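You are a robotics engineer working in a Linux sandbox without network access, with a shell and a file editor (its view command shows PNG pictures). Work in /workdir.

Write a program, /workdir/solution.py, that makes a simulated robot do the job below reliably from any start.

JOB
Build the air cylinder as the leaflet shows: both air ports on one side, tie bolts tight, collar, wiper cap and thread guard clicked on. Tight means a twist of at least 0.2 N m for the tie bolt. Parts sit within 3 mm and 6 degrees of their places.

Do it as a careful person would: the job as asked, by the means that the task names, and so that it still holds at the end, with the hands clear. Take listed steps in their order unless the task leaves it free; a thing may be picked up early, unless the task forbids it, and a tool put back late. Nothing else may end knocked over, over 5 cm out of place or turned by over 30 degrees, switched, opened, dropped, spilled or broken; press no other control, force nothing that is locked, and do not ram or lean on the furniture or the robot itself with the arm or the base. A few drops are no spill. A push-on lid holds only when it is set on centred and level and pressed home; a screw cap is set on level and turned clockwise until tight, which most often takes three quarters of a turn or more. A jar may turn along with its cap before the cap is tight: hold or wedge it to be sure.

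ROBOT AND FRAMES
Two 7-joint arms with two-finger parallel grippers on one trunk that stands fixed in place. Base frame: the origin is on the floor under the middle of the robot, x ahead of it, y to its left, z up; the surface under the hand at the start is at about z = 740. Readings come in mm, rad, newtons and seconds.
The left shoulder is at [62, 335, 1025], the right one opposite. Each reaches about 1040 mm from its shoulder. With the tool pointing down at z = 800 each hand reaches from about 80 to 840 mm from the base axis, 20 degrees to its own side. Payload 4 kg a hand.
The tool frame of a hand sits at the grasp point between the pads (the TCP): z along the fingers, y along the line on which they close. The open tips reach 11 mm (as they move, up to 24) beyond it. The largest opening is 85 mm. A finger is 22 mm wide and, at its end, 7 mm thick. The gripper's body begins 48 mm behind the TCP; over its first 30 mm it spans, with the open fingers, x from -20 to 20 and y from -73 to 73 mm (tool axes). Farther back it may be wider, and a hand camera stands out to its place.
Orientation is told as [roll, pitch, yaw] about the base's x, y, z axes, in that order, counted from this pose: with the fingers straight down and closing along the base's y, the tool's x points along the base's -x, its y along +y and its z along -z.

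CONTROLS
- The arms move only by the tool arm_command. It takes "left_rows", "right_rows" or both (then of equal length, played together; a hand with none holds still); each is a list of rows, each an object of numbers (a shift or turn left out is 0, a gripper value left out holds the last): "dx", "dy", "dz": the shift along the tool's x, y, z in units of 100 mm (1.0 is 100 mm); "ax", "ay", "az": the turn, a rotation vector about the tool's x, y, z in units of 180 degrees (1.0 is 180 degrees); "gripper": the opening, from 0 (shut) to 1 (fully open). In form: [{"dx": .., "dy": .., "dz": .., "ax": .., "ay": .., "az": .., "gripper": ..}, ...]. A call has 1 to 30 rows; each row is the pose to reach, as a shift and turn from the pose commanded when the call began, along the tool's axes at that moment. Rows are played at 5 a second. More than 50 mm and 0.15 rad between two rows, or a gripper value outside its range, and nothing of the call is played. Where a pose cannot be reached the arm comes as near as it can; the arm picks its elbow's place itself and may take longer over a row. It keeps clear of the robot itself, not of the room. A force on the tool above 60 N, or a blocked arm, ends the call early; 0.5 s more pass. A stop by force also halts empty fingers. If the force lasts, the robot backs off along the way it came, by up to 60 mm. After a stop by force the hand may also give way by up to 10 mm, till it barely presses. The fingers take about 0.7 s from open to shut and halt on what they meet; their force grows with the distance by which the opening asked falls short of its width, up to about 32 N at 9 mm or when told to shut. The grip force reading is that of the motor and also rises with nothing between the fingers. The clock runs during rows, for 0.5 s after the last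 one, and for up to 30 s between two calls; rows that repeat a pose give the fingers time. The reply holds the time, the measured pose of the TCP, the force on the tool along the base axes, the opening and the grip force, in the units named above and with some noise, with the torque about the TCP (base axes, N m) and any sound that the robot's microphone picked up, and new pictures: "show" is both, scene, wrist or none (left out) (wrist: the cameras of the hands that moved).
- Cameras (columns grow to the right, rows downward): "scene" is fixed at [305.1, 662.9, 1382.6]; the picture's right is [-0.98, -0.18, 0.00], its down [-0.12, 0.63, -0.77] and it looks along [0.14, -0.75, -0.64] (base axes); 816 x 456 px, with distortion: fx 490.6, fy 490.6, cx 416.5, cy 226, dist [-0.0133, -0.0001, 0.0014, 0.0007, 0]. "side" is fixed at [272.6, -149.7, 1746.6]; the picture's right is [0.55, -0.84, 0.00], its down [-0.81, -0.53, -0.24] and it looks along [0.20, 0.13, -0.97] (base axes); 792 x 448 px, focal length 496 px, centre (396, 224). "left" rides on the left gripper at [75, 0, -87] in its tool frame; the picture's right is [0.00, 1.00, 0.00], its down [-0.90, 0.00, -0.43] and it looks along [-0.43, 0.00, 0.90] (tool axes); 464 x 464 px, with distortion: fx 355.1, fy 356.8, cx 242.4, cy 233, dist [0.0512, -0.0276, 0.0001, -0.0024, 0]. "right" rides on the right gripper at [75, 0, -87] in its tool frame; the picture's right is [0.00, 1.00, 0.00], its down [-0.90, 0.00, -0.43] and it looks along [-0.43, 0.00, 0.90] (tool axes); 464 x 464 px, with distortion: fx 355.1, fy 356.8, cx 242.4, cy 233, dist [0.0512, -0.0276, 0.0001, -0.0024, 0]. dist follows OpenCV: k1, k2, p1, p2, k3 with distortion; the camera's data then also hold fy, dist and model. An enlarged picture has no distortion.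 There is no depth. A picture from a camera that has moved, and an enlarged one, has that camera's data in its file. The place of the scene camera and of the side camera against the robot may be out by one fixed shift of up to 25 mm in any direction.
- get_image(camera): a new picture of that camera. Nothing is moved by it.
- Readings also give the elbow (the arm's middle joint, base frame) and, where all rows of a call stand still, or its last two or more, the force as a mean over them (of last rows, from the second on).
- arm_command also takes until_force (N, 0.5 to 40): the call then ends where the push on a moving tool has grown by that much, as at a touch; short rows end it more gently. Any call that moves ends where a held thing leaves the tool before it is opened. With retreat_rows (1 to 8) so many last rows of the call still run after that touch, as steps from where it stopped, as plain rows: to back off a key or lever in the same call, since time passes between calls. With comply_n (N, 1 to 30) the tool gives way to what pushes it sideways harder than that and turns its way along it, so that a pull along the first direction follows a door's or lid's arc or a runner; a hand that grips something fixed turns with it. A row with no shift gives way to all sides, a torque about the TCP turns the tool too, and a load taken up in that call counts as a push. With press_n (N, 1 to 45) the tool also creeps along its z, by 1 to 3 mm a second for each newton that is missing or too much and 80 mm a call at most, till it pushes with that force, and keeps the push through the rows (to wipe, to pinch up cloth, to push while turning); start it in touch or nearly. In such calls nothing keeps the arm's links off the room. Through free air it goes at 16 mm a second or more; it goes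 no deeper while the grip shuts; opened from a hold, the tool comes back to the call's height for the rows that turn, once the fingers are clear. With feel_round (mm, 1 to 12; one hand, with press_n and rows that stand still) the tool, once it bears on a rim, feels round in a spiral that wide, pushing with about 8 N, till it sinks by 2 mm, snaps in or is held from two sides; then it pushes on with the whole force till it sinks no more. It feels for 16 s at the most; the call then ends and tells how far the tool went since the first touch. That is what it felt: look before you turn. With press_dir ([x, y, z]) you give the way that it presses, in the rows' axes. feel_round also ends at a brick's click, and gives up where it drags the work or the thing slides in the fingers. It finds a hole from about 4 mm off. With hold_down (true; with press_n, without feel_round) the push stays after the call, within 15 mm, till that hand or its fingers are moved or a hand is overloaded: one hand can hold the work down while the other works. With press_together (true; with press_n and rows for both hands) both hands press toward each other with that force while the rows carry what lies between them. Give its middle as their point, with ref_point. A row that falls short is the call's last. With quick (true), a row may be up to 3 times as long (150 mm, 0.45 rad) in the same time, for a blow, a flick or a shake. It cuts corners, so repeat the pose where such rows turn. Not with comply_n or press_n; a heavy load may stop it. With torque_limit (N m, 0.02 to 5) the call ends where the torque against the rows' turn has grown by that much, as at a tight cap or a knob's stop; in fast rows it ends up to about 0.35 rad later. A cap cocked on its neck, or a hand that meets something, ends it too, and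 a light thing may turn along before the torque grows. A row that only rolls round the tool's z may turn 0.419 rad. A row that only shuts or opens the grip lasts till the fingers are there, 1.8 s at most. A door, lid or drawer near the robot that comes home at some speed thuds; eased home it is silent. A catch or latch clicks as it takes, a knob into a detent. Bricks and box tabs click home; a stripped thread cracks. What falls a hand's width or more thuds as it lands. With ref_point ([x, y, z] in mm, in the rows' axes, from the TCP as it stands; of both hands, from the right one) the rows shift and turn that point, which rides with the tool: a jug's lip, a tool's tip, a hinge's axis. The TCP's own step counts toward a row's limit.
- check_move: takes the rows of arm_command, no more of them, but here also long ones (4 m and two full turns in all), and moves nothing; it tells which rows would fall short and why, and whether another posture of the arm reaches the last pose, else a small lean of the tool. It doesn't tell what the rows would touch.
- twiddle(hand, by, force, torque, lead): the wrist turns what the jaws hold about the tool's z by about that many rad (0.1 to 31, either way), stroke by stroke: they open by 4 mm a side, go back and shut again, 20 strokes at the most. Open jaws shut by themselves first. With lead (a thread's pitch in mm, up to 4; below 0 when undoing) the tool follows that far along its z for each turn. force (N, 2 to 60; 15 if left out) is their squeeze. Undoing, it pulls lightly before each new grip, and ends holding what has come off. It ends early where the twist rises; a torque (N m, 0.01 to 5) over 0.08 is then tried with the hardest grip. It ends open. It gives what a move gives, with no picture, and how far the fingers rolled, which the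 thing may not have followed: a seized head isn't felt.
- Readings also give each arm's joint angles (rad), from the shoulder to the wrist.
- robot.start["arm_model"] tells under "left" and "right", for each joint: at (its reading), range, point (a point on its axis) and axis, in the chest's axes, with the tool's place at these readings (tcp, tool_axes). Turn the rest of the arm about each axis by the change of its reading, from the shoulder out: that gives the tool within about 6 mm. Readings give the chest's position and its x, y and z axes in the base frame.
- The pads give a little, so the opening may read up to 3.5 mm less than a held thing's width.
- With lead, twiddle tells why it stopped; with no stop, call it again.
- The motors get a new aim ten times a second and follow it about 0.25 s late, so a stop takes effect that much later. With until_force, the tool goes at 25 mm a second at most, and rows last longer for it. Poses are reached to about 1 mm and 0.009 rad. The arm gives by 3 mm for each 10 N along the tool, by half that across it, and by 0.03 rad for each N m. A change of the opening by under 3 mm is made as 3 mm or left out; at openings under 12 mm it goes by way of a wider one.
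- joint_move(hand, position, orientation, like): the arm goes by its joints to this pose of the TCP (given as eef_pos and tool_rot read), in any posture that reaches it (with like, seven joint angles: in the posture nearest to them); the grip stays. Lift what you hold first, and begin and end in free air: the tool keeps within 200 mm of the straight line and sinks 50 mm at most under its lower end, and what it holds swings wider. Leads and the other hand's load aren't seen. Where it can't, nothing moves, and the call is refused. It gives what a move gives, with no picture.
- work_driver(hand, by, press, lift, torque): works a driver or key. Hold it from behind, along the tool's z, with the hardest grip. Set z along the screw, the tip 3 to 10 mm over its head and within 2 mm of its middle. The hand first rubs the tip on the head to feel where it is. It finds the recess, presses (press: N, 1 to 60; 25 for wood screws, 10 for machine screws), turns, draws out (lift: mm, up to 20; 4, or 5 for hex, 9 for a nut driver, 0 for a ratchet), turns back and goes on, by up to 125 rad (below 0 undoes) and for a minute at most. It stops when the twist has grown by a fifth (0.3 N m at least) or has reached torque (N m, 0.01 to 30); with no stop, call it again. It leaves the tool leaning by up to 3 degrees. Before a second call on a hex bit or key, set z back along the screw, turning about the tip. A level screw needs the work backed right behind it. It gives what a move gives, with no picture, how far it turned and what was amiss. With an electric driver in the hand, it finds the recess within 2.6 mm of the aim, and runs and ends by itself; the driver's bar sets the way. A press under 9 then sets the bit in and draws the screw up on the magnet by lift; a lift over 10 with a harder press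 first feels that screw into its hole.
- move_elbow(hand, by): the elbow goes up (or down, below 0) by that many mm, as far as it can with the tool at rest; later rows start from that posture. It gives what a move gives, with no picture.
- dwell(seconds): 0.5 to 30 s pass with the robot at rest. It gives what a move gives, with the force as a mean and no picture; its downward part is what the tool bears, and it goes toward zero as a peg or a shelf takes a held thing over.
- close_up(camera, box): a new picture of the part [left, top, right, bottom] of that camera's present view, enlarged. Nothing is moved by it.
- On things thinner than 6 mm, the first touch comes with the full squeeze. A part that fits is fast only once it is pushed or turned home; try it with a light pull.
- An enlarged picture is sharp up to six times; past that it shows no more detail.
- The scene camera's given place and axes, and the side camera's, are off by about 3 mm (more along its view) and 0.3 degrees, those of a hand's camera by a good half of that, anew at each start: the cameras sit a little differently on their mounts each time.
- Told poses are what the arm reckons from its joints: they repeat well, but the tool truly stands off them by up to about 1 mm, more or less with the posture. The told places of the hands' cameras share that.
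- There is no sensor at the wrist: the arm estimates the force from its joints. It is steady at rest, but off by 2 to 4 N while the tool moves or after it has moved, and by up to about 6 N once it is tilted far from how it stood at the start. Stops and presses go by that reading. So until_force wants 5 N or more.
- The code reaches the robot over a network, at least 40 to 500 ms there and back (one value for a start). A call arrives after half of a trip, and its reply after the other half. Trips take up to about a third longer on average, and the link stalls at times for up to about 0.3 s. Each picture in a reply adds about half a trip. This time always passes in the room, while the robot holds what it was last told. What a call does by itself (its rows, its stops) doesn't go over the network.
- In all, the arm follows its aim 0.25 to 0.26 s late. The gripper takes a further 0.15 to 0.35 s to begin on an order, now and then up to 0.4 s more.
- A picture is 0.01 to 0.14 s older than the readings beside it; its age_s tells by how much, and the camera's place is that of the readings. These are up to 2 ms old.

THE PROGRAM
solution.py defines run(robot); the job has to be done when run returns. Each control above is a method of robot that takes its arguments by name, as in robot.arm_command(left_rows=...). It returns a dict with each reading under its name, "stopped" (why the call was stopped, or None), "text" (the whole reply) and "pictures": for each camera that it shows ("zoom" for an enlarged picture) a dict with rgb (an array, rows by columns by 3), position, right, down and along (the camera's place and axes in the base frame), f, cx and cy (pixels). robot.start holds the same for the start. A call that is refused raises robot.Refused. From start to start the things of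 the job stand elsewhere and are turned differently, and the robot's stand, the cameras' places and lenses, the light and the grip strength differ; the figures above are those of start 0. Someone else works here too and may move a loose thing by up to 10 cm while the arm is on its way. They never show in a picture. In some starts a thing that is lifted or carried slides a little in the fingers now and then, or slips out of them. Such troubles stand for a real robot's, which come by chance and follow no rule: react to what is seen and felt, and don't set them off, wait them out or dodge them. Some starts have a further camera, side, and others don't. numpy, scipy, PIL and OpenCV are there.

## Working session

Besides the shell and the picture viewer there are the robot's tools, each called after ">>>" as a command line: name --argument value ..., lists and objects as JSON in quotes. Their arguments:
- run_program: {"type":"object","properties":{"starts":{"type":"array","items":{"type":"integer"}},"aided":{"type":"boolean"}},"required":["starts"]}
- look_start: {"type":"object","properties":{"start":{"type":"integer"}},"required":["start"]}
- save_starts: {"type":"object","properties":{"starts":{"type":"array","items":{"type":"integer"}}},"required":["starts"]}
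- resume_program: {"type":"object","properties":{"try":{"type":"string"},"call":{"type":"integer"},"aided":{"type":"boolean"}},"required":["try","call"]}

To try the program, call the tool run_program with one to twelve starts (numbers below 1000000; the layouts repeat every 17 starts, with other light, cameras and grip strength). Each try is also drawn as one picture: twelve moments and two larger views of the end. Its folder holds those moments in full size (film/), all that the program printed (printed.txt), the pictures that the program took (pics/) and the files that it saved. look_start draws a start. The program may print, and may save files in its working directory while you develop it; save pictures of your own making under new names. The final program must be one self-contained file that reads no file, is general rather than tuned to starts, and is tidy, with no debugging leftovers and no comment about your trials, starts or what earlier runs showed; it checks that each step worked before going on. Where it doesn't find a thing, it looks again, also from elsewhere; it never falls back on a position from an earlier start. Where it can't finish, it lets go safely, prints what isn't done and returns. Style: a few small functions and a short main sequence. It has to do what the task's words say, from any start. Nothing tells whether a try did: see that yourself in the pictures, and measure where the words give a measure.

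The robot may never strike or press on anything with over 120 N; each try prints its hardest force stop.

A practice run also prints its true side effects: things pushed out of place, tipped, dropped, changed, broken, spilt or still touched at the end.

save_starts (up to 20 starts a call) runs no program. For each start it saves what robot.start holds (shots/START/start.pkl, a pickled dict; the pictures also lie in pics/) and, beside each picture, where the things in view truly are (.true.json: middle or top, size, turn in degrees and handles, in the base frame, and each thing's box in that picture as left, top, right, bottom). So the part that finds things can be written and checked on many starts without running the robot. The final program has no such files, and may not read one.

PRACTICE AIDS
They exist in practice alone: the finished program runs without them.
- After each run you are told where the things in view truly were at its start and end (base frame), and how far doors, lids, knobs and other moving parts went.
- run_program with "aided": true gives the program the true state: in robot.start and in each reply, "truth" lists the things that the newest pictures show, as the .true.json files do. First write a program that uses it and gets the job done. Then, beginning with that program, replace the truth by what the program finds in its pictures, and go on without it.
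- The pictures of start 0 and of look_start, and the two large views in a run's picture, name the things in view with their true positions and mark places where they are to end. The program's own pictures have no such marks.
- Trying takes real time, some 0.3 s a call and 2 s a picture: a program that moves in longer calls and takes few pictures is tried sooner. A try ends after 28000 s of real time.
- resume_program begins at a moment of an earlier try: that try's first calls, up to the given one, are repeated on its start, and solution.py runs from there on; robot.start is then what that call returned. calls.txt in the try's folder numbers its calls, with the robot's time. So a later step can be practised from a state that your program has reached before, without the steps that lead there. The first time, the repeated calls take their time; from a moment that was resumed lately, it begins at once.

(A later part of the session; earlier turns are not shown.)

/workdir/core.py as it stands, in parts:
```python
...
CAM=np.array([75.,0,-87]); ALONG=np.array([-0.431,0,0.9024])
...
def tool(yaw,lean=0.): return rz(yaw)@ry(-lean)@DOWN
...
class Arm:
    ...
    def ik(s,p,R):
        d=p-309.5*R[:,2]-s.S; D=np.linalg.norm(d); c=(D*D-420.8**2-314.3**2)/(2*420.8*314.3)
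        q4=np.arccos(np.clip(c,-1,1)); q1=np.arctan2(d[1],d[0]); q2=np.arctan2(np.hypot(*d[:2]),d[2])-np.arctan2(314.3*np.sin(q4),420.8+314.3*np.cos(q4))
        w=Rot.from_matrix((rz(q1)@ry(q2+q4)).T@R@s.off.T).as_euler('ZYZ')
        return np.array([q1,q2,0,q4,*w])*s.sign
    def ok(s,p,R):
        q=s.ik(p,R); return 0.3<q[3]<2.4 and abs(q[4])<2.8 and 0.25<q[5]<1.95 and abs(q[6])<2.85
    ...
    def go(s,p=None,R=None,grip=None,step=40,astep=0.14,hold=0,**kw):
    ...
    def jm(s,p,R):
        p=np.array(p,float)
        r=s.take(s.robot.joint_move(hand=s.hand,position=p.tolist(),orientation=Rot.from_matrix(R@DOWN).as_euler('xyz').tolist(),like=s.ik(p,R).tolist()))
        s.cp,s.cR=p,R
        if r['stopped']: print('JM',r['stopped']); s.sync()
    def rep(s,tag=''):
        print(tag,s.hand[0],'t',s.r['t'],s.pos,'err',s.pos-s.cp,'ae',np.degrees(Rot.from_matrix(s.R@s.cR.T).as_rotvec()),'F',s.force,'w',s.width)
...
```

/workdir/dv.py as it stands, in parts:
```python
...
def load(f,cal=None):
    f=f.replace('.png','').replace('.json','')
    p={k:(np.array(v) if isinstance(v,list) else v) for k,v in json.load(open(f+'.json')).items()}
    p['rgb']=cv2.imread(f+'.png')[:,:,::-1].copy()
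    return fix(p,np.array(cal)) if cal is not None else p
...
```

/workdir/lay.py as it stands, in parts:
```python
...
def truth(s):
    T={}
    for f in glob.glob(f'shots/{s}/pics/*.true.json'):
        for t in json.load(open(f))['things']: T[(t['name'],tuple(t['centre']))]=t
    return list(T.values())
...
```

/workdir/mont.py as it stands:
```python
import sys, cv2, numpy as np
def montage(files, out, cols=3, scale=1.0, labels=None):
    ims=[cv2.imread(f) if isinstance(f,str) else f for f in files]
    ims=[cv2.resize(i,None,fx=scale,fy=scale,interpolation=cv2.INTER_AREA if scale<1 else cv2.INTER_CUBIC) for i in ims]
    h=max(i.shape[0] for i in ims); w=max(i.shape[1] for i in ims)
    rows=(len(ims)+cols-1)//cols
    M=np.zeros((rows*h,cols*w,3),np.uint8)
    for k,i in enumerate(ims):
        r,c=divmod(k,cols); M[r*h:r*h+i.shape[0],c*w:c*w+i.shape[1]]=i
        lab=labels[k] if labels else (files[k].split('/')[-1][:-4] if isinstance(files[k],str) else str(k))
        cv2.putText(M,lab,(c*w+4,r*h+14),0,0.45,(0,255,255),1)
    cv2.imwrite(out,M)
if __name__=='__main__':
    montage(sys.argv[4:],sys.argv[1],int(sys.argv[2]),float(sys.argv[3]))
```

View /workdir/start0/pics/000_scene.png

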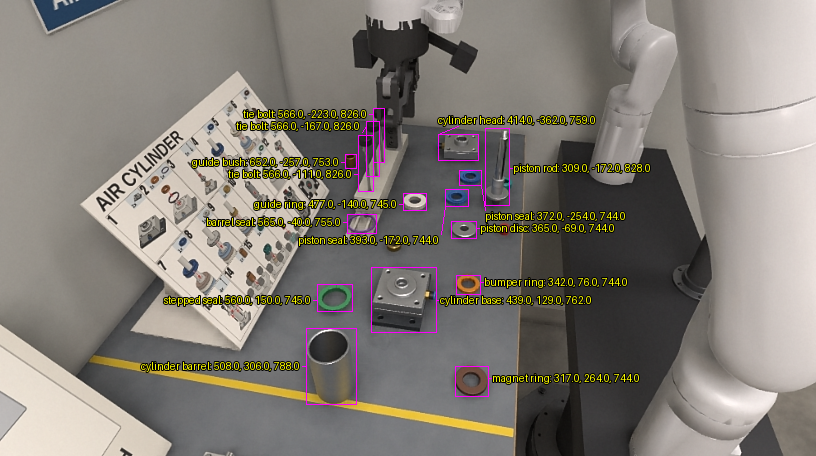

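```bash
cd /workdir && python lay.py | cut -c1-260; ls shots/0/pics; for s in $(seq 0 16); do ls shots/$s/pics | grep -c side; done | tr '\n' ' '; python -c "
import pickle
d=pickle.load(open('shots/0/start.pkl','rb'))
print(d.keys()); print(d['arm_model']); print({k:(v if k!='rgb' else v.shape) for k,v in d['pictures']['left'].items()})
from lay import truth
for t in truth(0): print(t['name'],t['centre'],t['size'],t['yaw'])
"
```

```text
0 P [565. -40. 755.] base [([439.0, 129.0, 762.0], -89.0, 740.0)] leaf [] 16
1 P [565. -40. 755.] base [([443.0, 56.0, 762.0], -93.0, 740.0)] leaf [] 16
2 P [665. -40. 755.] base [([531.0, 83.0, 762.0], -109.0, 740.0)] leaf [] 16
3 P [ 665. -140.  755.] base [([509.0, 16.0, 762.0], -95.0, 740.0)] leaf [] 16
4 P [565. -40. 755.] base [([511.0, 95.0, 762.0], -87.0, 740.0)] leaf [] 16
5 P [715. -90. 755.] base [([597.0, 66.0, 762.0], -64.0, 740.0)] leaf [] 16
6 P [715. -40. 755.] base [([616.0, -235.0, 762.0], -60.0, 740.0)] leaf [] 16
7 P [ 715. -140.  755.] base [([623.0, -25.0, 762.0], 171.0, 740.0)] leaf [] 16
8 P [ 565. -140.  755.] base [([400.0, -32.0, 762.0], -85.0, 740.0)] leaf [] 16
9 P [565. -40. 755.] base [([462.0, 77.0, 762.0], -91.0, 740.0)] leaf [] 16
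10 P [715. -90. 755.] base [([718.0, 28.0, 762.0], 88.0, 740.0)] leaf [] 16
11 P [565. -40. 755.] base [([462.0, 72.0, 762.0], -92.0, 740.0)] leaf [] 16
12 P [715. -90. 755.] base [([502.0, -117.0, 762.0], 148.0, 740.0)] leaf [] 16
13 P [665. -40. 755.] base [([529.0, 18.0, 762.0], -76.0, 740.0)] leaf [] 16
14 P [565. -40. 755.] base [([439.0, 55.0, 762.0], -91.0, 740.0)] leaf [] 16
15 P [715. -90. 755.] base [([551.0, 29.0, 762.0], -90.0, 740.0)] leaf [] 16
16 P [665. -90. 755.] base [([557.0, -6.0, 762.0], 179.0, 740.0)] leaf [] 16
000_left.json
000_left.png
000_left.true.json
000_right.json
000_right.png
000_right.true.json
000_scene.json
000_scene.png
000_scene.true.json
000_side.json
000_side.png
000_side.true.json
3 3 3 3 3 3 3 3 3 3 3 3 3 3 3 3 3 dict_keys(['stopped', 'text', 't', 'left_eef_pos', 'left_tool_rot', 'left_force', 'left_ft_torque', 'left_width', 'left_grip_force', 'left_joint angles', 'left_elbow', 'right_eef_pos', 'right_tool_rot', 'right_force', 'right_ft_torque', 'right_width', 'right_grip_force', 'right_joint angles', 'right_elbow', 'chest position', 'chest axes', 'pictures', 'arm_model'])
{'left': {'at': [0.29095, 0.40544, -0.40823, 1.3727, 0.16005, 1.39591, 2.44329], 'range': [[-3.05433, 3.05433], [-2.19911, 2.19911], [-3.05433, 3.05433], [0.03491, 2.53073], [-3.05433, 3.05433], [-2.04204, 2.04204], [-3.05433, 3.05433]], 'point': [[60.0, 330.0, -128.4], [61.5, 335.1, 0.0], [142.9, 317.4, 193.3], [218.5, 288.7, 387.6], [371.9, 152.0, 352.4], [451.7, 84.9, 333.9], [451.7, 84.8, 166.5]], 'axis': [[0.0, 0.0, -1.0], [0.2869, 0.958, 0.0], [0.3779, -0.1132, 0.9189], [0.6128, 0.7746, -0.1566], [0.7549, -0.6323, -0.1741], [0.6422, 0.7666, 0.0003], [0.0001, 0.0003, -1.0]], 'slides': [False, False, False, False, False, False, False], 'tcp': [451.7, 84.8, 24.4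], 'tool_axes': [[-1.0, -0.0009, -0.0001], [-0.0009, 1.0, 0.0003], [0.0001, 0.0003, -1.0]]}, 'right': {'at': [0.59394, 0.42726, 1.18822, 1.39295, -0.39497, 1.579, -2.58466], 'range': [[-3.05433, 3.05433], [-2.19911, 2.19911], [-3.05433, 3.05433], [0.03491, 2.53073], [-3.05433, 3.05433], [-2.04204, 2.04204], [-3.05433, 3.05433]], 'point': [[60.0, -330.0, -128.4], [63.0, -334.5, 0.0], [138.8, -291.0, 191.5], [214.2, -237.2, 380.5], [394.3, -342.4, 379.8], [484.3, -398.2, 380.8], [484.5, -398.0, 213.3]], 'axis': [[0.0, 0.0, 1.0], [-0.5596, 0.8288, 0.0], [-0.3434, -0.2319, -0.9101], [0.4908, 0.7819, -0.3844], [-0.8489, 0.5285, -0.0087], [0.5286, 0.8489, 0.0003], [-0.0005, -0.0001, 1.0]], 'slides': [False, False, False, False, False, False, False], 'tcp': [484.5, -398.0, 71.3], 'tool_axes': [[-1.0, -0.0001, -0.0005], [-0.0001, 1.0, 0.0001], [0.0005, 0.0001, -1.0]]}}
{'position': array([ 376.8,   84.8, 1135.8]), 'right': array([-9.e-04,  1.e+00,  1.e-04]), 'down': array([9.025e-01, 7.000e-04, 4.307e-01]), 'along': array([ 4.307e-01,  4.000e-04, -9.025e-01]), 'f': 355.1, 'cx': 242.4, 'cy': 233.0, 'fy': 356.8, 'dist': array([ 0.0512, -0.0276,  0.0001, -0.0024,  0.    ]), 'model': 'radial', 'age_s': 0.025, 'rgb': (464, 464, 3)}
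cylinder base [439.0, 129.0, 762.0] [120.0, 96.0, 45.0] -89.0
barrel seal [565.0, -40.0, 755.0] [57.0, 57.0, 4.0] -90.0
bumper ring [342.0, 76.0, 744.0] [40.0, 40.0, 8.0] -72.0
piston rod [309.0, -172.0, 828.0] [48.0, 48.0, 176.0] -171.0
piston seal [372.0, -254.0, 744.0] [49.0, 49.0, 9.0] -135.0
guide ring [477.0, -140.0, 745.0] [49.0, 49.0, 10.0] -15.0
magnet ring [317.0, 264.0, 744.0] [47.0, 47.0, 8.0] 68.0
piston seal [393.0, -172.0, 744.0] [49.0, 49.0, 9.0] 82.0
piston disc [365.0, -69.0, 744.0] [48.0, 48.0, 8.0] -164.0
cylinder barrel [508.0, 306.0, 788.0] [57.0, 57.0, 96.0] 102.0
stepped seal [560.0, 150.0, 745.0] [57.0, 57.0, 9.0] 162.0
cylinder head [414.0, -362.0, 759.0] [80.0, 96.0, 38.0] 96.0
guide bush [652.0, -257.0, 753.0] [23.0, 23.0, 26.0] 63.0
tie bolt [566.0, -111.0, 826.0] [25.0, 25.0, 161.0] -90.0
tie bolt [566.0, -167.0, 826.0] [25.0, 25.0, 161.0] -90.0
tie bolt [566.0, -223.0, 826.0] [25.0, 25.0, 161.0] -90.0
```

View /workdir/m1.png

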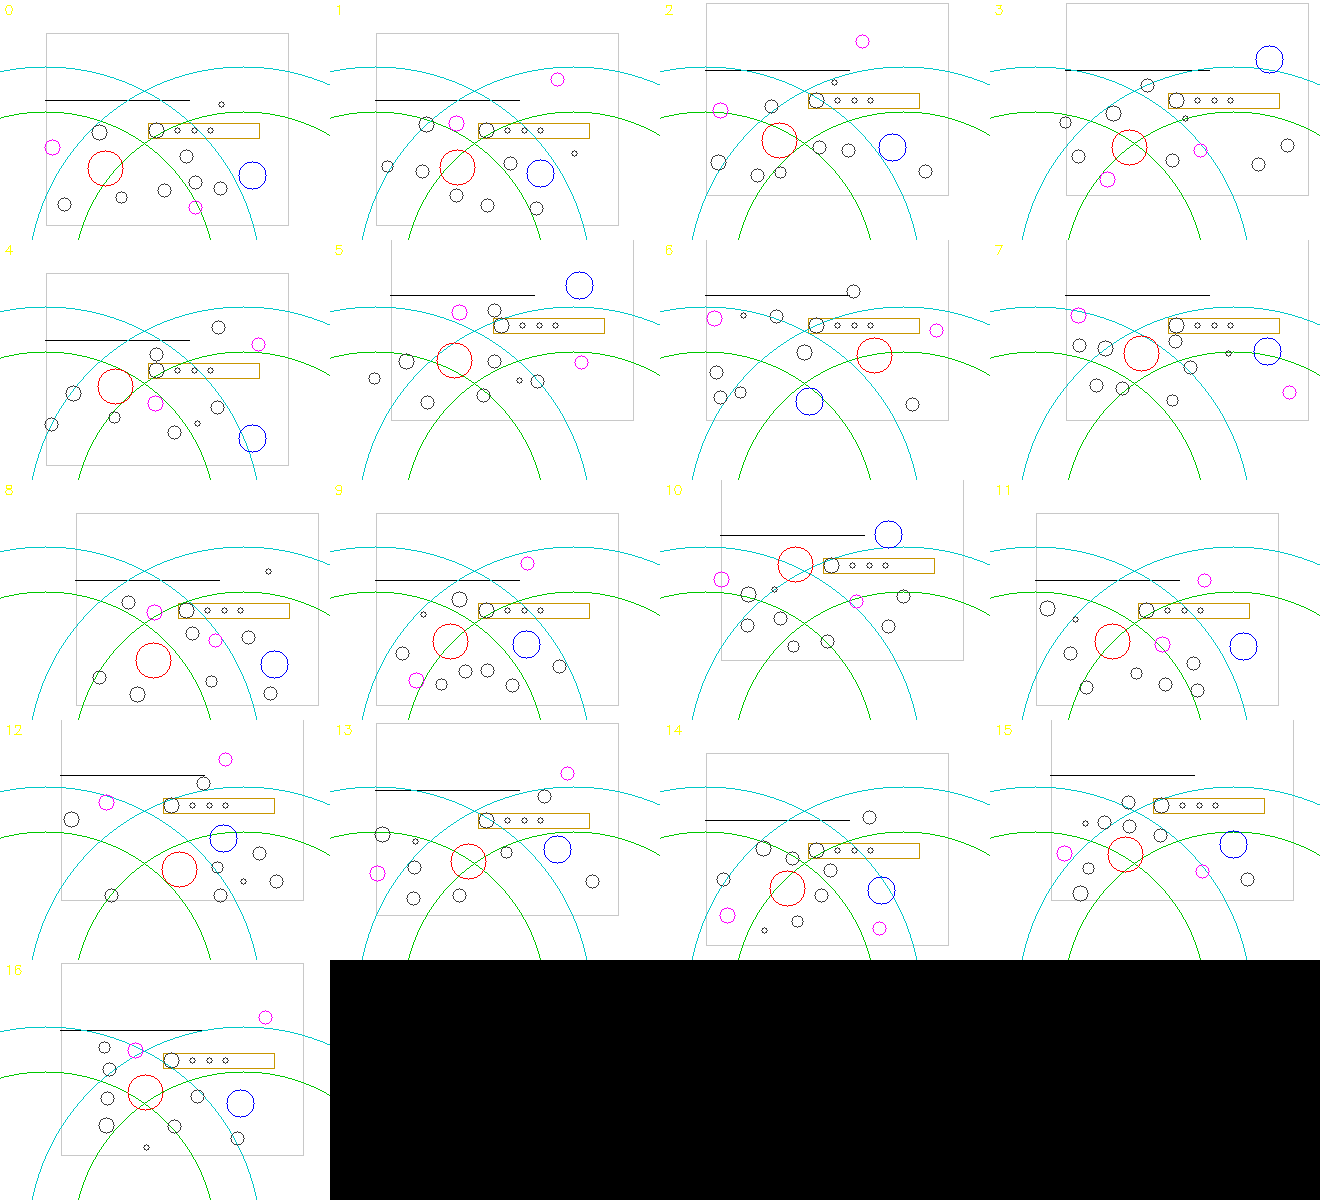

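```bash
cd /workdir && python -c "
import pickle,numpy as np
for s in range(17):
    d=pickle.load(open(f'shots/{s}/start.pkl','rb'))
    print(s,d['left_eef_pos'],d['left_tool_rot'],d['right_eef_pos'],d['right_tool_rot'],d['chest position'],round(d['pictures']['left']['f']),round(d['pictures']['left']['cx']),round(d['pictures']['left']['cy']))
"
cat > exp5.py <<'EOF'
def run(robot):
    L,Rr=Arm(robot,'left'),Arm(robot,'right')
    R=tool(np.pi,-0.445)
    def park(A): A.jm([240,330*A.side,1120],tool(np.pi))
    park(Rr)
    for A,views in ((L,((440,200),(700,200),(440,-60))),(Rr,((700,-100),(720,-360),(440,-340)))):
        for x,y in views:
            p=np.array([x,y,1190])-R@CAM
            print(A.ok(p,R),A.ik(p,R))
            A.jm(p,R); A.go(hold=1); robot.get_image(camera=A.hand); A.rep()
        park(A)
EOF
cat core.py exp5.py > solution.py
```

```text
0 [451.6, 85.1, 1049.4] [0.0, 0.0, 0.002] [484.5, -397.8, 1096.1] [0.0, 0.0, 0.0] [-0.1, -0.2, 1024.8] 355 242 233
1 [453.9, 73.8, 1124.6] [0.0, 0.0, 0.0] [473.4, -397.3, 1069.3] [-0.002, -0.002, 0.002] [-0.1, 0.0, 1024.9] 355 242 233
2 [503.3, 205.1, 1046.4] [0.0, 0.0, 0.002] [505.1, -201.6, 1033.3] [0.0, 0.0, 0.0] [0.0, -0.1, 1024.9] 355 242 233
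3 [447.1, 108.2, 1034.8] [0.002, -0.002, 0.0] [377.5, -262.7, 1132.0] [0.0, -0.002, 0.0] [-0.0, -0.1, 1025.0] 355 242 233
4 [451.3, 87.5, 1110.1] [0.0, 0.0, 0.0] [479.8, -255.8, 1080.6] [0.0, -0.002, 0.0] [0.0, -0.1, 1024.8] 355 242 233
5 [447.6, 105.6, 1040.4] [0.0, 0.0, 0.0] [371.2, -271.8, 1135.2] [0.002, 0.0, 0.002] [0.1, 0.0, 1024.6] 355 242 233
6 [420.3, 186.2, 1076.1] [0.0, 0.0, 0.0] [422.7, -181.7, 1136.7] [-0.002, 0.0, 0.002] [-0.1, 0.0, 1024.9] 355 242 233
7 [446.5, 109.2, 1112.7] [0.0, 0.002, 0.002] [468.9, -274.8, 1046.3] [-0.002, 0.0, 0.0] [-0.1, -0.0, 1024.8] 355 242 233
8 [459.1, 14.8, 1142.5] [-0.002, 0.0, -0.004] [426.0, -338.1, 1079.0] [0.0, -0.002, 0.0] [0.0, -0.0, 1024.8] 355 242 233
9 [434.0, 152.6, 1096.3] [0.0, 0.0, 0.0] [439.0, -136.1, 1067.8] [0.0, 0.0, 0.002] [-0.0, -0.1, 1024.8] 355 242 233
10 [439.8, 134.6, 1083.3] [0.0, 0.0, 0.0] [417.4, -193.7, 1130.8] [0.0, -0.003, 0.0] [-0.1, -0.0, 1024.6] 355 242 233
11 [418.4, 190.7, 1072.1] [0.0, 0.0, 0.0] [442.1, -127.1, 1072.2] [0.002, -0.002, 0.0] [-0.0, -0.0, 1024.7] 355 242 233
12 [459.4, -9.1, 1141.7] [0.0, 0.002, 0.0] [435.3, -449.4, 1035.1] [-0.002, 0.002, 0.002] [0.1, 0.2, 1024.6] 355 242 233
13 [426.8, 172.8, 1102.9] [0.0, -0.002, 0.0] [431.6, -159.0, 1122.5] [0.0, 0.0, 0.0] [-0.0, 0.1, 1024.7] 355 242 233
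14 [433.6, 152.3, 1109.0] [0.0, -0.002, 0.0] [390.4, -242.8, 1120.8] [0.0, 0.0, 0.0] [0.1, 0.0, 1024.8] 355 242 233
15 [444.4, 119.6, 1053.1] [0.0, 0.0, 0.004] [475.3, -263.6, 1059.3] [0.0, 0.0, 0.0] [0.2, 0.2, 1024.9] 355 242 233
16 [517.2, 166.8, 1041.0] [0.0, 0.0, 0.002] [391.1, -241.9, 1133.0] [0.0, -0.001, 0.0] [-0.0, -0.1, 1024.7] 355 242 233
```

>>> run_program --starts '[17,18,19,20]'

```text
start 17: the program ran to its end; ended at 48 s after 21 calls; force stops 0; side effects: none; picture: runs/025_start17/film.png
truly, at the start (base frame, mm): cylinder base middle [439.0, 129.0, 762.0], turned -89.0 degrees; barrel seal middle [565.0, -40.0, 755.0], turned -90.0 degrees; bumper ring middle [342.0, 76.0, 744.0], turned -72.0 degrees; piston rod middle [309.0, -172.0, 828.0], turned -171.0 degrees; piston seal middle [372.0, -254.0, 744.0], turned -135.0 degrees; guide ring middle [477.0, -140.0, 745.0], turned -15.0 degrees; magnet ring middle [317.0, 264.0, 744.0], turned 68.0 degrees; piston seal middle [393.0, -172.0, 744.0], turned 82.0 degrees; piston disc middle [365.0, -69.0, 744.0], turned -164.0 degrees; cylinder barrel middle [508.0, 306.0, 788.0], turned 102.0 degrees; stepped seal middle [560.0, 150.0, 745.0], turned 162.0 degrees; cylinder head middle [414.0, -362.0, 759.0], turned 96.0 degrees; guide bush middle [652.0, -257.0, 753.0], turned 63.0 degrees; tie bolt middle [566.0, -111.0, 826.0], turned -90.0 degrees; tie bolt middle [566.0, -167.0, 826.0], turned -90.0 degrees; tie bolt middle [566.0, -223.0, 826.0], turned -90.0 degrees
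truly, at the end (base frame, mm): cylinder base middle [439.0, 129.0, 762.0], turned -89.0 degrees; barrel seal middle [565.0, -40.0, 755.0], turned -90.0 degrees; bumper ring middle [342.0, 76.0, 744.0], turned -72.0 degrees; piston rod middle [309.0, -172.0, 828.0], turned -171.0 degrees; piston seal middle [372.0, -254.0, 744.0], turned -135.0 degrees; guide ring middle [477.0, -140.0, 745.0], turned -15.0 degrees; magnet ring middle [317.0, 264.0, 744.0], turned 68.0 degrees; piston seal middle [393.0, -172.0, 744.0], turned 82.0 degrees; piston disc middle [365.0, -69.0, 744.0], turned -164.0 degrees; cylinder barrel middle [508.0, 306.0, 788.0], turned 102.0 degrees; stepped seal middle [560.0, 150.0, 745.0], turned 162.0 degrees; cylinder head middle [414.0, -362.0, 759.0], turned 96.0 degrees; guide bush middle [652.0, -257.0, 753.0], turned 63.0 degrees; tie bolt middle [566.0, -111.0, 826.0], turned -90.0 degrees; tie bolt middle [566.0, -167.0, 826.0], turned -90.0 degrees; tie bolt middle [566.0, -223.0, 826.0], turned -90.0 degrees
True [ 0.54 -0.12  0.    1.96  0.28  0.93 -0.67]
 l t 19.5 [ 409.8  200.3 1079.5] err [0.05 0.3  0.31] ae [ 0.16  0.23 -0.13] F [-2.8 -0.3 -1.8] w 85.3
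True [ 0.27  0.45  0.    1.27  0.14  1.   -0.32]
 l t 23.4 [ 670.2  200.1 1079. ] err [ 0.45  0.1  -0.19] ae [ 0.1   0.11 -0.04] F [-2.2 -0.4 -0.1] w 85.3
True [ 1.06  0.33  0.    1.44  0.42  1.17 -1.19]
 l t 27.9 [ 410.2  -60.1 1078.8] err [ 0.45 -0.1  -0.39] ae [-0.21 -0.11 -0.01] F [-2.8 -0.2 -0.5] w 85.3
True [ 0.45  0.54 -0.    1.12  0.21  1.09 -0.51]
 r t 36.6 [ 669.9 -100.3 1079.2] err [ 0.15 -0.3   0.01] ae [-0.1   0.06 -0.14] F [-1.5 -2.  -0.3] w 85.3
True [-0.06  0.46 -0.    1.25 -0.03  0.99  0.07]
 r t 40.3 [ 690.  -360.1 1079.1] err [ 0.25 -0.1  -0.09] ae [-0.21  0.06 -0.19] F [-1.3 -1.6  0. ] w 85.3
True [-0.05 -0.21 -0.    2.03 -0.03  0.87  0.06]
 r t 44.4 [ 409.5 -340.1 1079.1] err [-0.25 -0.1  -0.09] ae [-0.21  0.11 -0.19] F [ 0.3 -0.8 -1.3] w 85.3

start 18: the program ran to its end; ended at 49 s after 21 calls; force stops 0; side effects: none; picture: runs/025_start18/film.png
truly, at the start (base frame, mm): cylinder base middle [443.0, 56.0, 762.0], turned -93.0 degrees; barrel seal middle [565.0, -40.0, 755.0], turned -90.0 degrees; bumper ring middle [445.0, 288.0, 744.0], turned -57.0 degrees; piston rod middle [734.0, -277.0, 828.0], turned 149.0 degrees; piston seal middle [304.0, -208.0, 744.0], turned -150.0 degrees; guide ring middle [454.0, -122.0, 745.0], turned -133.0 degrees; magnet ring middle [427.0, 171.0, 744.0], turned 165.0 degrees; piston seal middle [316.0, -46.0, 744.0], turned 158.0 degrees; piston disc middle [347.0, 59.0, 744.0], turned -172.0 degrees; cylinder barrel middle [588.0, 57.0, 788.0], turned -100.0 degrees; stepped seal middle [585.0, 157.0, 745.0], turned -107.0 degrees; cylinder head middle [421.0, -221.0, 759.0], turned -81.0 degrees; guide bush middle [489.0, -336.0, 753.0], turned -67.0 degrees; tie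 bolt middle [566.0, -111.0, 826.0], turned -90.0 degrees; tie bolt middle [566.0, -167.0, 826.0], turned -90.0 degrees; tie bolt middle [566.0, -223.0, 826.0], turned -90.0 degrees
truly, at the end (base frame, mm): cylinder base middle [443.0, 56.0, 762.0], turned -93.0 degrees; barrel seal middle [565.0, -40.0, 755.0], turned -90.0 degrees; bumper ring middle [445.0, 288.0, 744.0], turned -57.0 degrees; piston rod middle [734.0, -277.0, 828.0], turned 149.0 degrees; piston seal middle [304.0, -208.0, 744.0], turned -150.0 degrees; guide ring middle [454.0, -122.0, 745.0], turned -133.0 degrees; magnet ring middle [427.0, 171.0, 744.0], turned 165.0 degrees; piston seal middle [316.0, -46.0, 744.0], turned 158.0 degrees; piston disc middle [347.0, 59.0, 744.0], turned -172.0 degrees; cylinder barrel middle [588.0, 57.0, 788.0], turned -100.0 degrees; stepped seal middle [585.0, 157.0, 745.0], turned -107.0 degrees; cylinder head middle [421.0, -221.0, 759.0], turned -81.0 degrees; guide bush middle [489.0, -336.0, 753.0], turned -67.0 degrees; tie bolt middle [566.0, -111.0, 826.0], turned -90.0 degrees; tie bolt middle [566.0, -167.0, 826.0], turned -90.0 degrees; tie bolt middle [566.0, -223.0, 826.0], turned -90.0 degrees
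True [ 0.54 -0.12  0.    1.96  0.28  0.93 -0.67]
 l t 19.2 [ 410.   200.1 1079. ] err [ 0.25  0.1  -0.19] ae [ 0.   -0.17  0.09] F [-1.3 -0.1  0.3] w 85.2
True [ 0.27  0.45  0.    1.27  0.13  1.   -0.31]
 l t 23.4 [ 670.   199.8 1079.3] err [ 0.25 -0.2   0.11] ae [ 0.1  -0.11  0.07] F [-2.1  0.   0. ] w 85.2
True [ 1.06  0.33  0.    1.44  0.42  1.17 -1.19]
 l t 28.2 [ 409.8  -60.1 1079.2] err [ 0.05 -0.1   0.01] ae [-0.1  -0.17 -0.14] F [-0.2  0.8 -0.6] w 85.2
True [ 0.45  0.54 -0.    1.12  0.21  1.09 -0.51]
 r t 37.3 [ 669.9  -99.7 1079.5] err [0.15 0.3  0.31] ae [-0.1   0.   -0.14] F [-2.2 -0.2  2.1] w 85.2
True [-0.06  0.46 -0.    1.25 -0.03  0.99  0.07]
 r t 41.4 [ 689.5 -359.8 1078.9] err [-0.25  0.2  -0.29] ae [-0.21 -0.   -0.01] F [0.2 1.6 0.1] w 85.2
True [-0.05 -0.21 -0.    2.03 -0.03  0.88  0.06]
 r t 45.8 [ 410.1 -339.7 1079.1] err [ 0.35  0.3  -0.09] ae [-0.16 -0.    0.02] F [0.  0.3 1.9] w 85.2

start 19: the program ran to its end; ended at 52 s after 21 calls; force stops 0; side effects: none; picture: runs/025_start19/film.png
truly, at the start (base frame, mm): cylinder base middle [531.0, 83.0, 762.0], turned -109.0 degrees; barrel seal middle [665.0, -40.0, 755.0], turned -90.0 degrees; bumper ring middle [424.0, 78.0, 744.0], turned -5.0 degrees; piston rod middle [862.0, -194.0, 828.0], turned -151.0 degrees; piston seal middle [414.0, 154.0, 744.0], turned 84.0 degrees; guide ring middle [428.0, -404.0, 745.0], turned -128.0 degrees; magnet ring middle [645.0, 109.0, 744.0], turned 115.0 degrees; piston seal middle [507.0, -51.0, 744.0], turned -41.0 degrees; piston disc middle [500.0, -147.0, 744.0], turned -54.0 degrees; cylinder barrel middle [631.0, 280.0, 788.0], turned 140.0 degrees; stepped seal middle [459.0, 284.0, 745.0], turned -76.0 degrees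; cylinder head middle [509.0, -296.0, 759.0], turned -4.0 degrees; guide bush middle [726.0, -103.0, 753.0], turned 1.0 degrees; tie bolt middle [666.0, -111.0, 826.0], turned -90.0 degrees; tie bolt middle [666.0, -167.0, 826.0], turned -90.0 degrees; tie bolt middle [666.0, -223.0, 826.0], turned -90.0 degrees
truly, at the end (base frame, mm): cylinder base middle [531.0, 83.0, 762.0], turned -109.0 degrees; barrel seal middle [665.0, -40.0, 755.0], turned -90.0 degrees; bumper ring middle [424.0, 78.0, 744.0], turned -5.0 degrees; piston rod middle [862.0, -194.0, 828.0], turned -151.0 degrees; piston seal middle [414.0, 154.0, 744.0], turned 84.0 degrees; guide ring middle [428.0, -404.0, 745.0], turned -128.0 degrees; magnet ring middle [645.0, 109.0, 744.0], turned 115.0 degrees; piston seal middle [507.0, -51.0, 744.0], turned -41.0 degrees; piston disc middle [500.0, -147.0, 744.0], turned -54.0 degrees; cylinder barrel middle [631.0, 280.0, 788.0], turned 140.0 degrees; stepped seal middle [459.0, 284.0, 745.0], turned -76.0 degrees; cylinder head middle [509.0, -296.0, 759.0], turned -4.0 degrees; guide bush middle [726.0, -103.0, 753.0], turned 1.0 degrees; tie bolt middle [666.0, -111.0, 826.0], turned -90.0 degrees; tie bolt middle [666.0, -167.0, 826.0], turned -90.0 degrees; tie bolt middle [666.0, -223.0, 826.0], turned -90.0 degrees
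True [ 0.54 -0.12  0.    1.96  0.28  0.93 -0.67]
 l t 19.9 [ 409.9  199.7 1079.1] err [ 0.15 -0.3  -0.09] ae [0.21 0.   0.13] F [-1.3 -0.2 -1. ] w 85.1
True [ 0.27  0.45  0.    1.27  0.13  1.   -0.32]
 l t 24.4 [ 669.9  199.8 1079. ] err [ 0.15 -0.2  -0.19] ae [-0.16  0.29  0.13] F [-1.  -0.6 -1.4] w 85.1
True [ 1.06  0.33  0.    1.44  0.42  1.17 -1.19]
 l t 29.7 [ 409.8  -60.1 1079. ] err [ 0.05 -0.1  -0.19] ae [ 0.05  0.23 -0.12] F [-0.3  0.5 -1.5] w 85.1
True [ 0.45  0.54 -0.    1.12  0.21  1.09 -0.51]
 r t 39.2 [ 670.2  -99.6 1079.2] err [0.45 0.4  0.01] ae [0.1  0.06 0.07] F [-2.1 -0.2  0.3] w 85.1
True [-0.06  0.46 -0.    1.25 -0.03  0.99  0.07]
 r t 43.5 [ 690.1 -360.  1079.1] err [ 0.35  0.   -0.09] ae [-0.1   0.29  0.04] F [-1.1  1.3  1.5] w 85.1
True [-0.05 -0.21 -0.    2.03 -0.03  0.88  0.06]
 r t 48.4 [ 409.8 -339.6 1078.7] err [ 0.05  0.4  -0.49] ae [-0.21  0.11 -0.01] F [0.5 0.4 1.9] w 85.1

start 20: the program ran to its end; ended at 46 s after 21 calls; force stops 0; side effects: none; picture: runs/025_start20/film.png
truly, at the start (base frame, mm): cylinder base middle [509.0, 16.0, 762.0], turned -95.0 degrees; barrel seal middle [665.0, -140.0, 755.0], turned -90.0 degrees; bumper ring middle [592.0, 229.0, 744.0], turned 113.0 degrees; piston rod middle [497.0, -223.0, 828.0], turned -165.0 degrees; piston seal middle [465.0, -128.0, 744.0], turned -31.0 degrees; guide ring middle [515.0, -511.0, 745.0], turned -19.0 degrees; magnet ring middle [478.0, 186.0, 744.0], turned -40.0 degrees; piston seal middle [451.0, -416.0, 744.0], turned 68.0 degrees; piston disc middle [715.0, -45.0, 744.0], turned 91.0 degrees; cylinder barrel middle [403.0, 89.0, 788.0], turned 1.0 degrees; stepped seal middle [621.0, 69.0, 745.0], turned -179.0 degrees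; cylinder head middle [801.0, -452.0, 759.0], turned -57.0 degrees; guide bush middle [604.0, -171.0, 753.0], turned -90.0 degrees; tie bolt middle [666.0, -211.0, 826.0], turned -90.0 degrees; tie bolt middle [666.0, -267.0, 826.0], turned -90.0 degrees; tie bolt middle [666.0, -323.0, 826.0], turned -90.0 degrees
truly, at the end (base frame, mm): cylinder base middle [509.0, 16.0, 762.0], turned -95.0 degrees; barrel seal middle [665.0, -140.0, 755.0], turned -90.0 degrees; bumper ring middle [592.0, 229.0, 744.0], turned 113.0 degrees; piston rod middle [497.0, -223.0, 828.0], turned -165.0 degrees; piston seal middle [465.0, -128.0, 744.0], turned -31.0 degrees; guide ring middle [515.0, -511.0, 745.0], turned -19.0 degrees; magnet ring middle [478.0, 186.0, 744.0], turned -40.0 degrees; piston seal middle [451.0, -416.0, 744.0], turned 68.0 degrees; piston disc middle [715.0, -45.0, 744.0], turned 91.0 degrees; cylinder barrel middle [403.0, 89.0, 788.0], turned 1.0 degrees; stepped seal middle [621.0, 69.0, 745.0], turned -179.0 degrees; cylinder head middle [801.0, -452.0, 759.0], turned -57.0 degrees; guide bush middle [604.0, -171.0, 753.0], turned -90.0 degrees; tie bolt middle [666.0, -211.0, 826.0], turned -90.0 degrees; tie bolt middle [666.0, -267.0, 826.0], turned -90.0 degrees; tie bolt middle [666.0, -323.0, 826.0], turned -90.0 degrees
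True [ 0.54 -0.12  0.    1.96  0.28  0.93 -0.67]
 l t 18.6 [ 410.   199.8 1079.5] err [ 0.25 -0.2   0.31] ae [0.21 0.17 0.08] F [ 0.4 -2.2 -0.4] w 85.0
True [ 0.27  0.45  0.    1.27  0.14  1.   -0.31]
 l t 22.4 [ 670.   199.8 1079.7] err [ 0.25 -0.2   0.51] ae [ 0.1  -0.11  0.08] F [-1.7 -1.1  0.5] w 85.0
True [ 1.06  0.33  0.    1.44  0.42  1.17 -1.19]
 l t 26.9 [ 409.9  -59.9 1079.4] err [0.15 0.1  0.21] ae [-0.    0.    0.03] F [-0.5  0.  -0.7] w 85.0
True [ 0.45  0.54 -0.    1.12  0.21  1.09 -0.51]
 r t 35.4 [ 669.9  -99.8 1079.4] err [0.15 0.2  0.21] ae [-0.   -0.    0.09] F [ 1.3 -1.   1.1] w 85.0
True [-0.06  0.46 -0.    1.25 -0.03  0.99  0.07]
 r t 39.1 [ 690.  -360.1 1079.4] err [ 0.25 -0.1   0.21] ae [-0.16  0.17  0.13] F [0.  0.7 1.2] w 85.0
True [-0.05 -0.21 -0.    2.03 -0.03  0.87  0.06]
 r t 43.1 [ 409.8 -340.  1079.5] err [0.05 0.   0.31] ae [-0.1  -0.    0.16] F [1.  0.8 1.8] w 85.0
```

```bash
ls /workdir/runs | tail -5
```

```text
024_start0
025_start17
025_start18
025_start19
025_start20
```

```bash
cd /workdir && ls runs/025_start20/pics | head -30 | tr '\n' ' '; python mont.py m1.png 3 1 $(ls runs/025_start20/pics/*.png | grep -v 000_)
```

```text
000_left.json 000_left.png 000_right.json 000_right.png 000_scene.json 000_scene.png 000_side.json 000_side.png 006_left.json 006_left.png 009_left.json 009_left.png 013_left.json 013_left.png 018_right.json 018_right.png 022_right.json 022_right.png 025_right.json 025_right.png 
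```

View /workdir/m1.png

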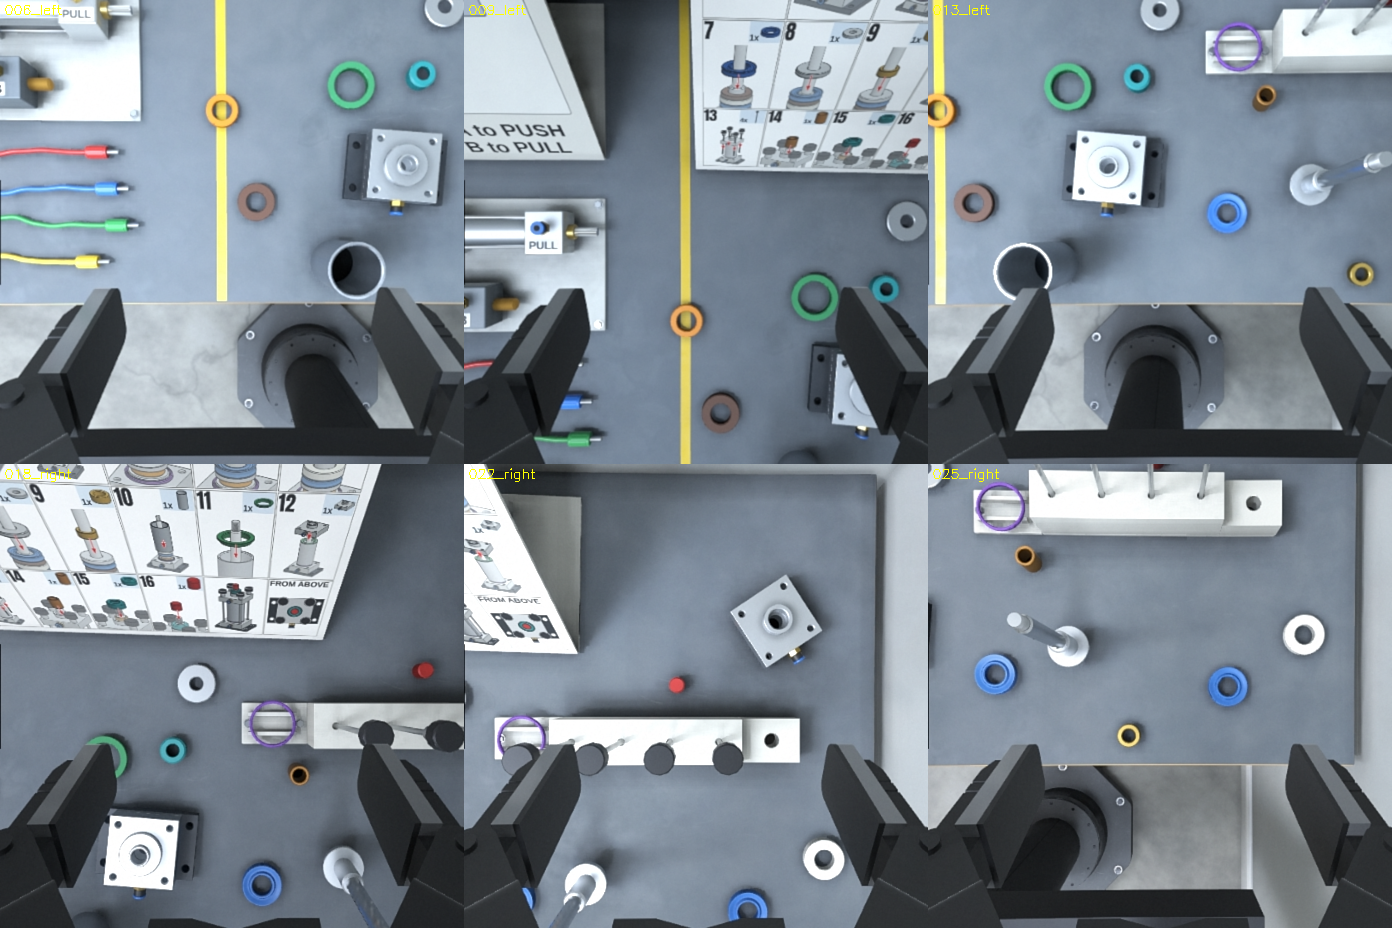

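```bash
cd /workdir && cat > exp5.py <<'EOF'
def run(robot):
    L,Rr=Arm(robot,'left'),Arm(robot,'right')
    R=tool(np.pi,-0.445)
    def park(A): A.jm([240,330*A.side,1120],tool(np.pi))
    park(Rr)
    for A,views in ((L,((450,180),(700,180),(450,-80))),(Rr,((700,-100),(720,-360),(450,-350)))):
        for x,y in views:
            p=np.array([x,y,1190])-R@CAM
            A.jm(p,R); A.go(hold=1); robot.get_image(camera=A.hand)
        if A is L: park(A)
EOF
cat core.py exp5.py > solution.py
```

```text
(no output)
```

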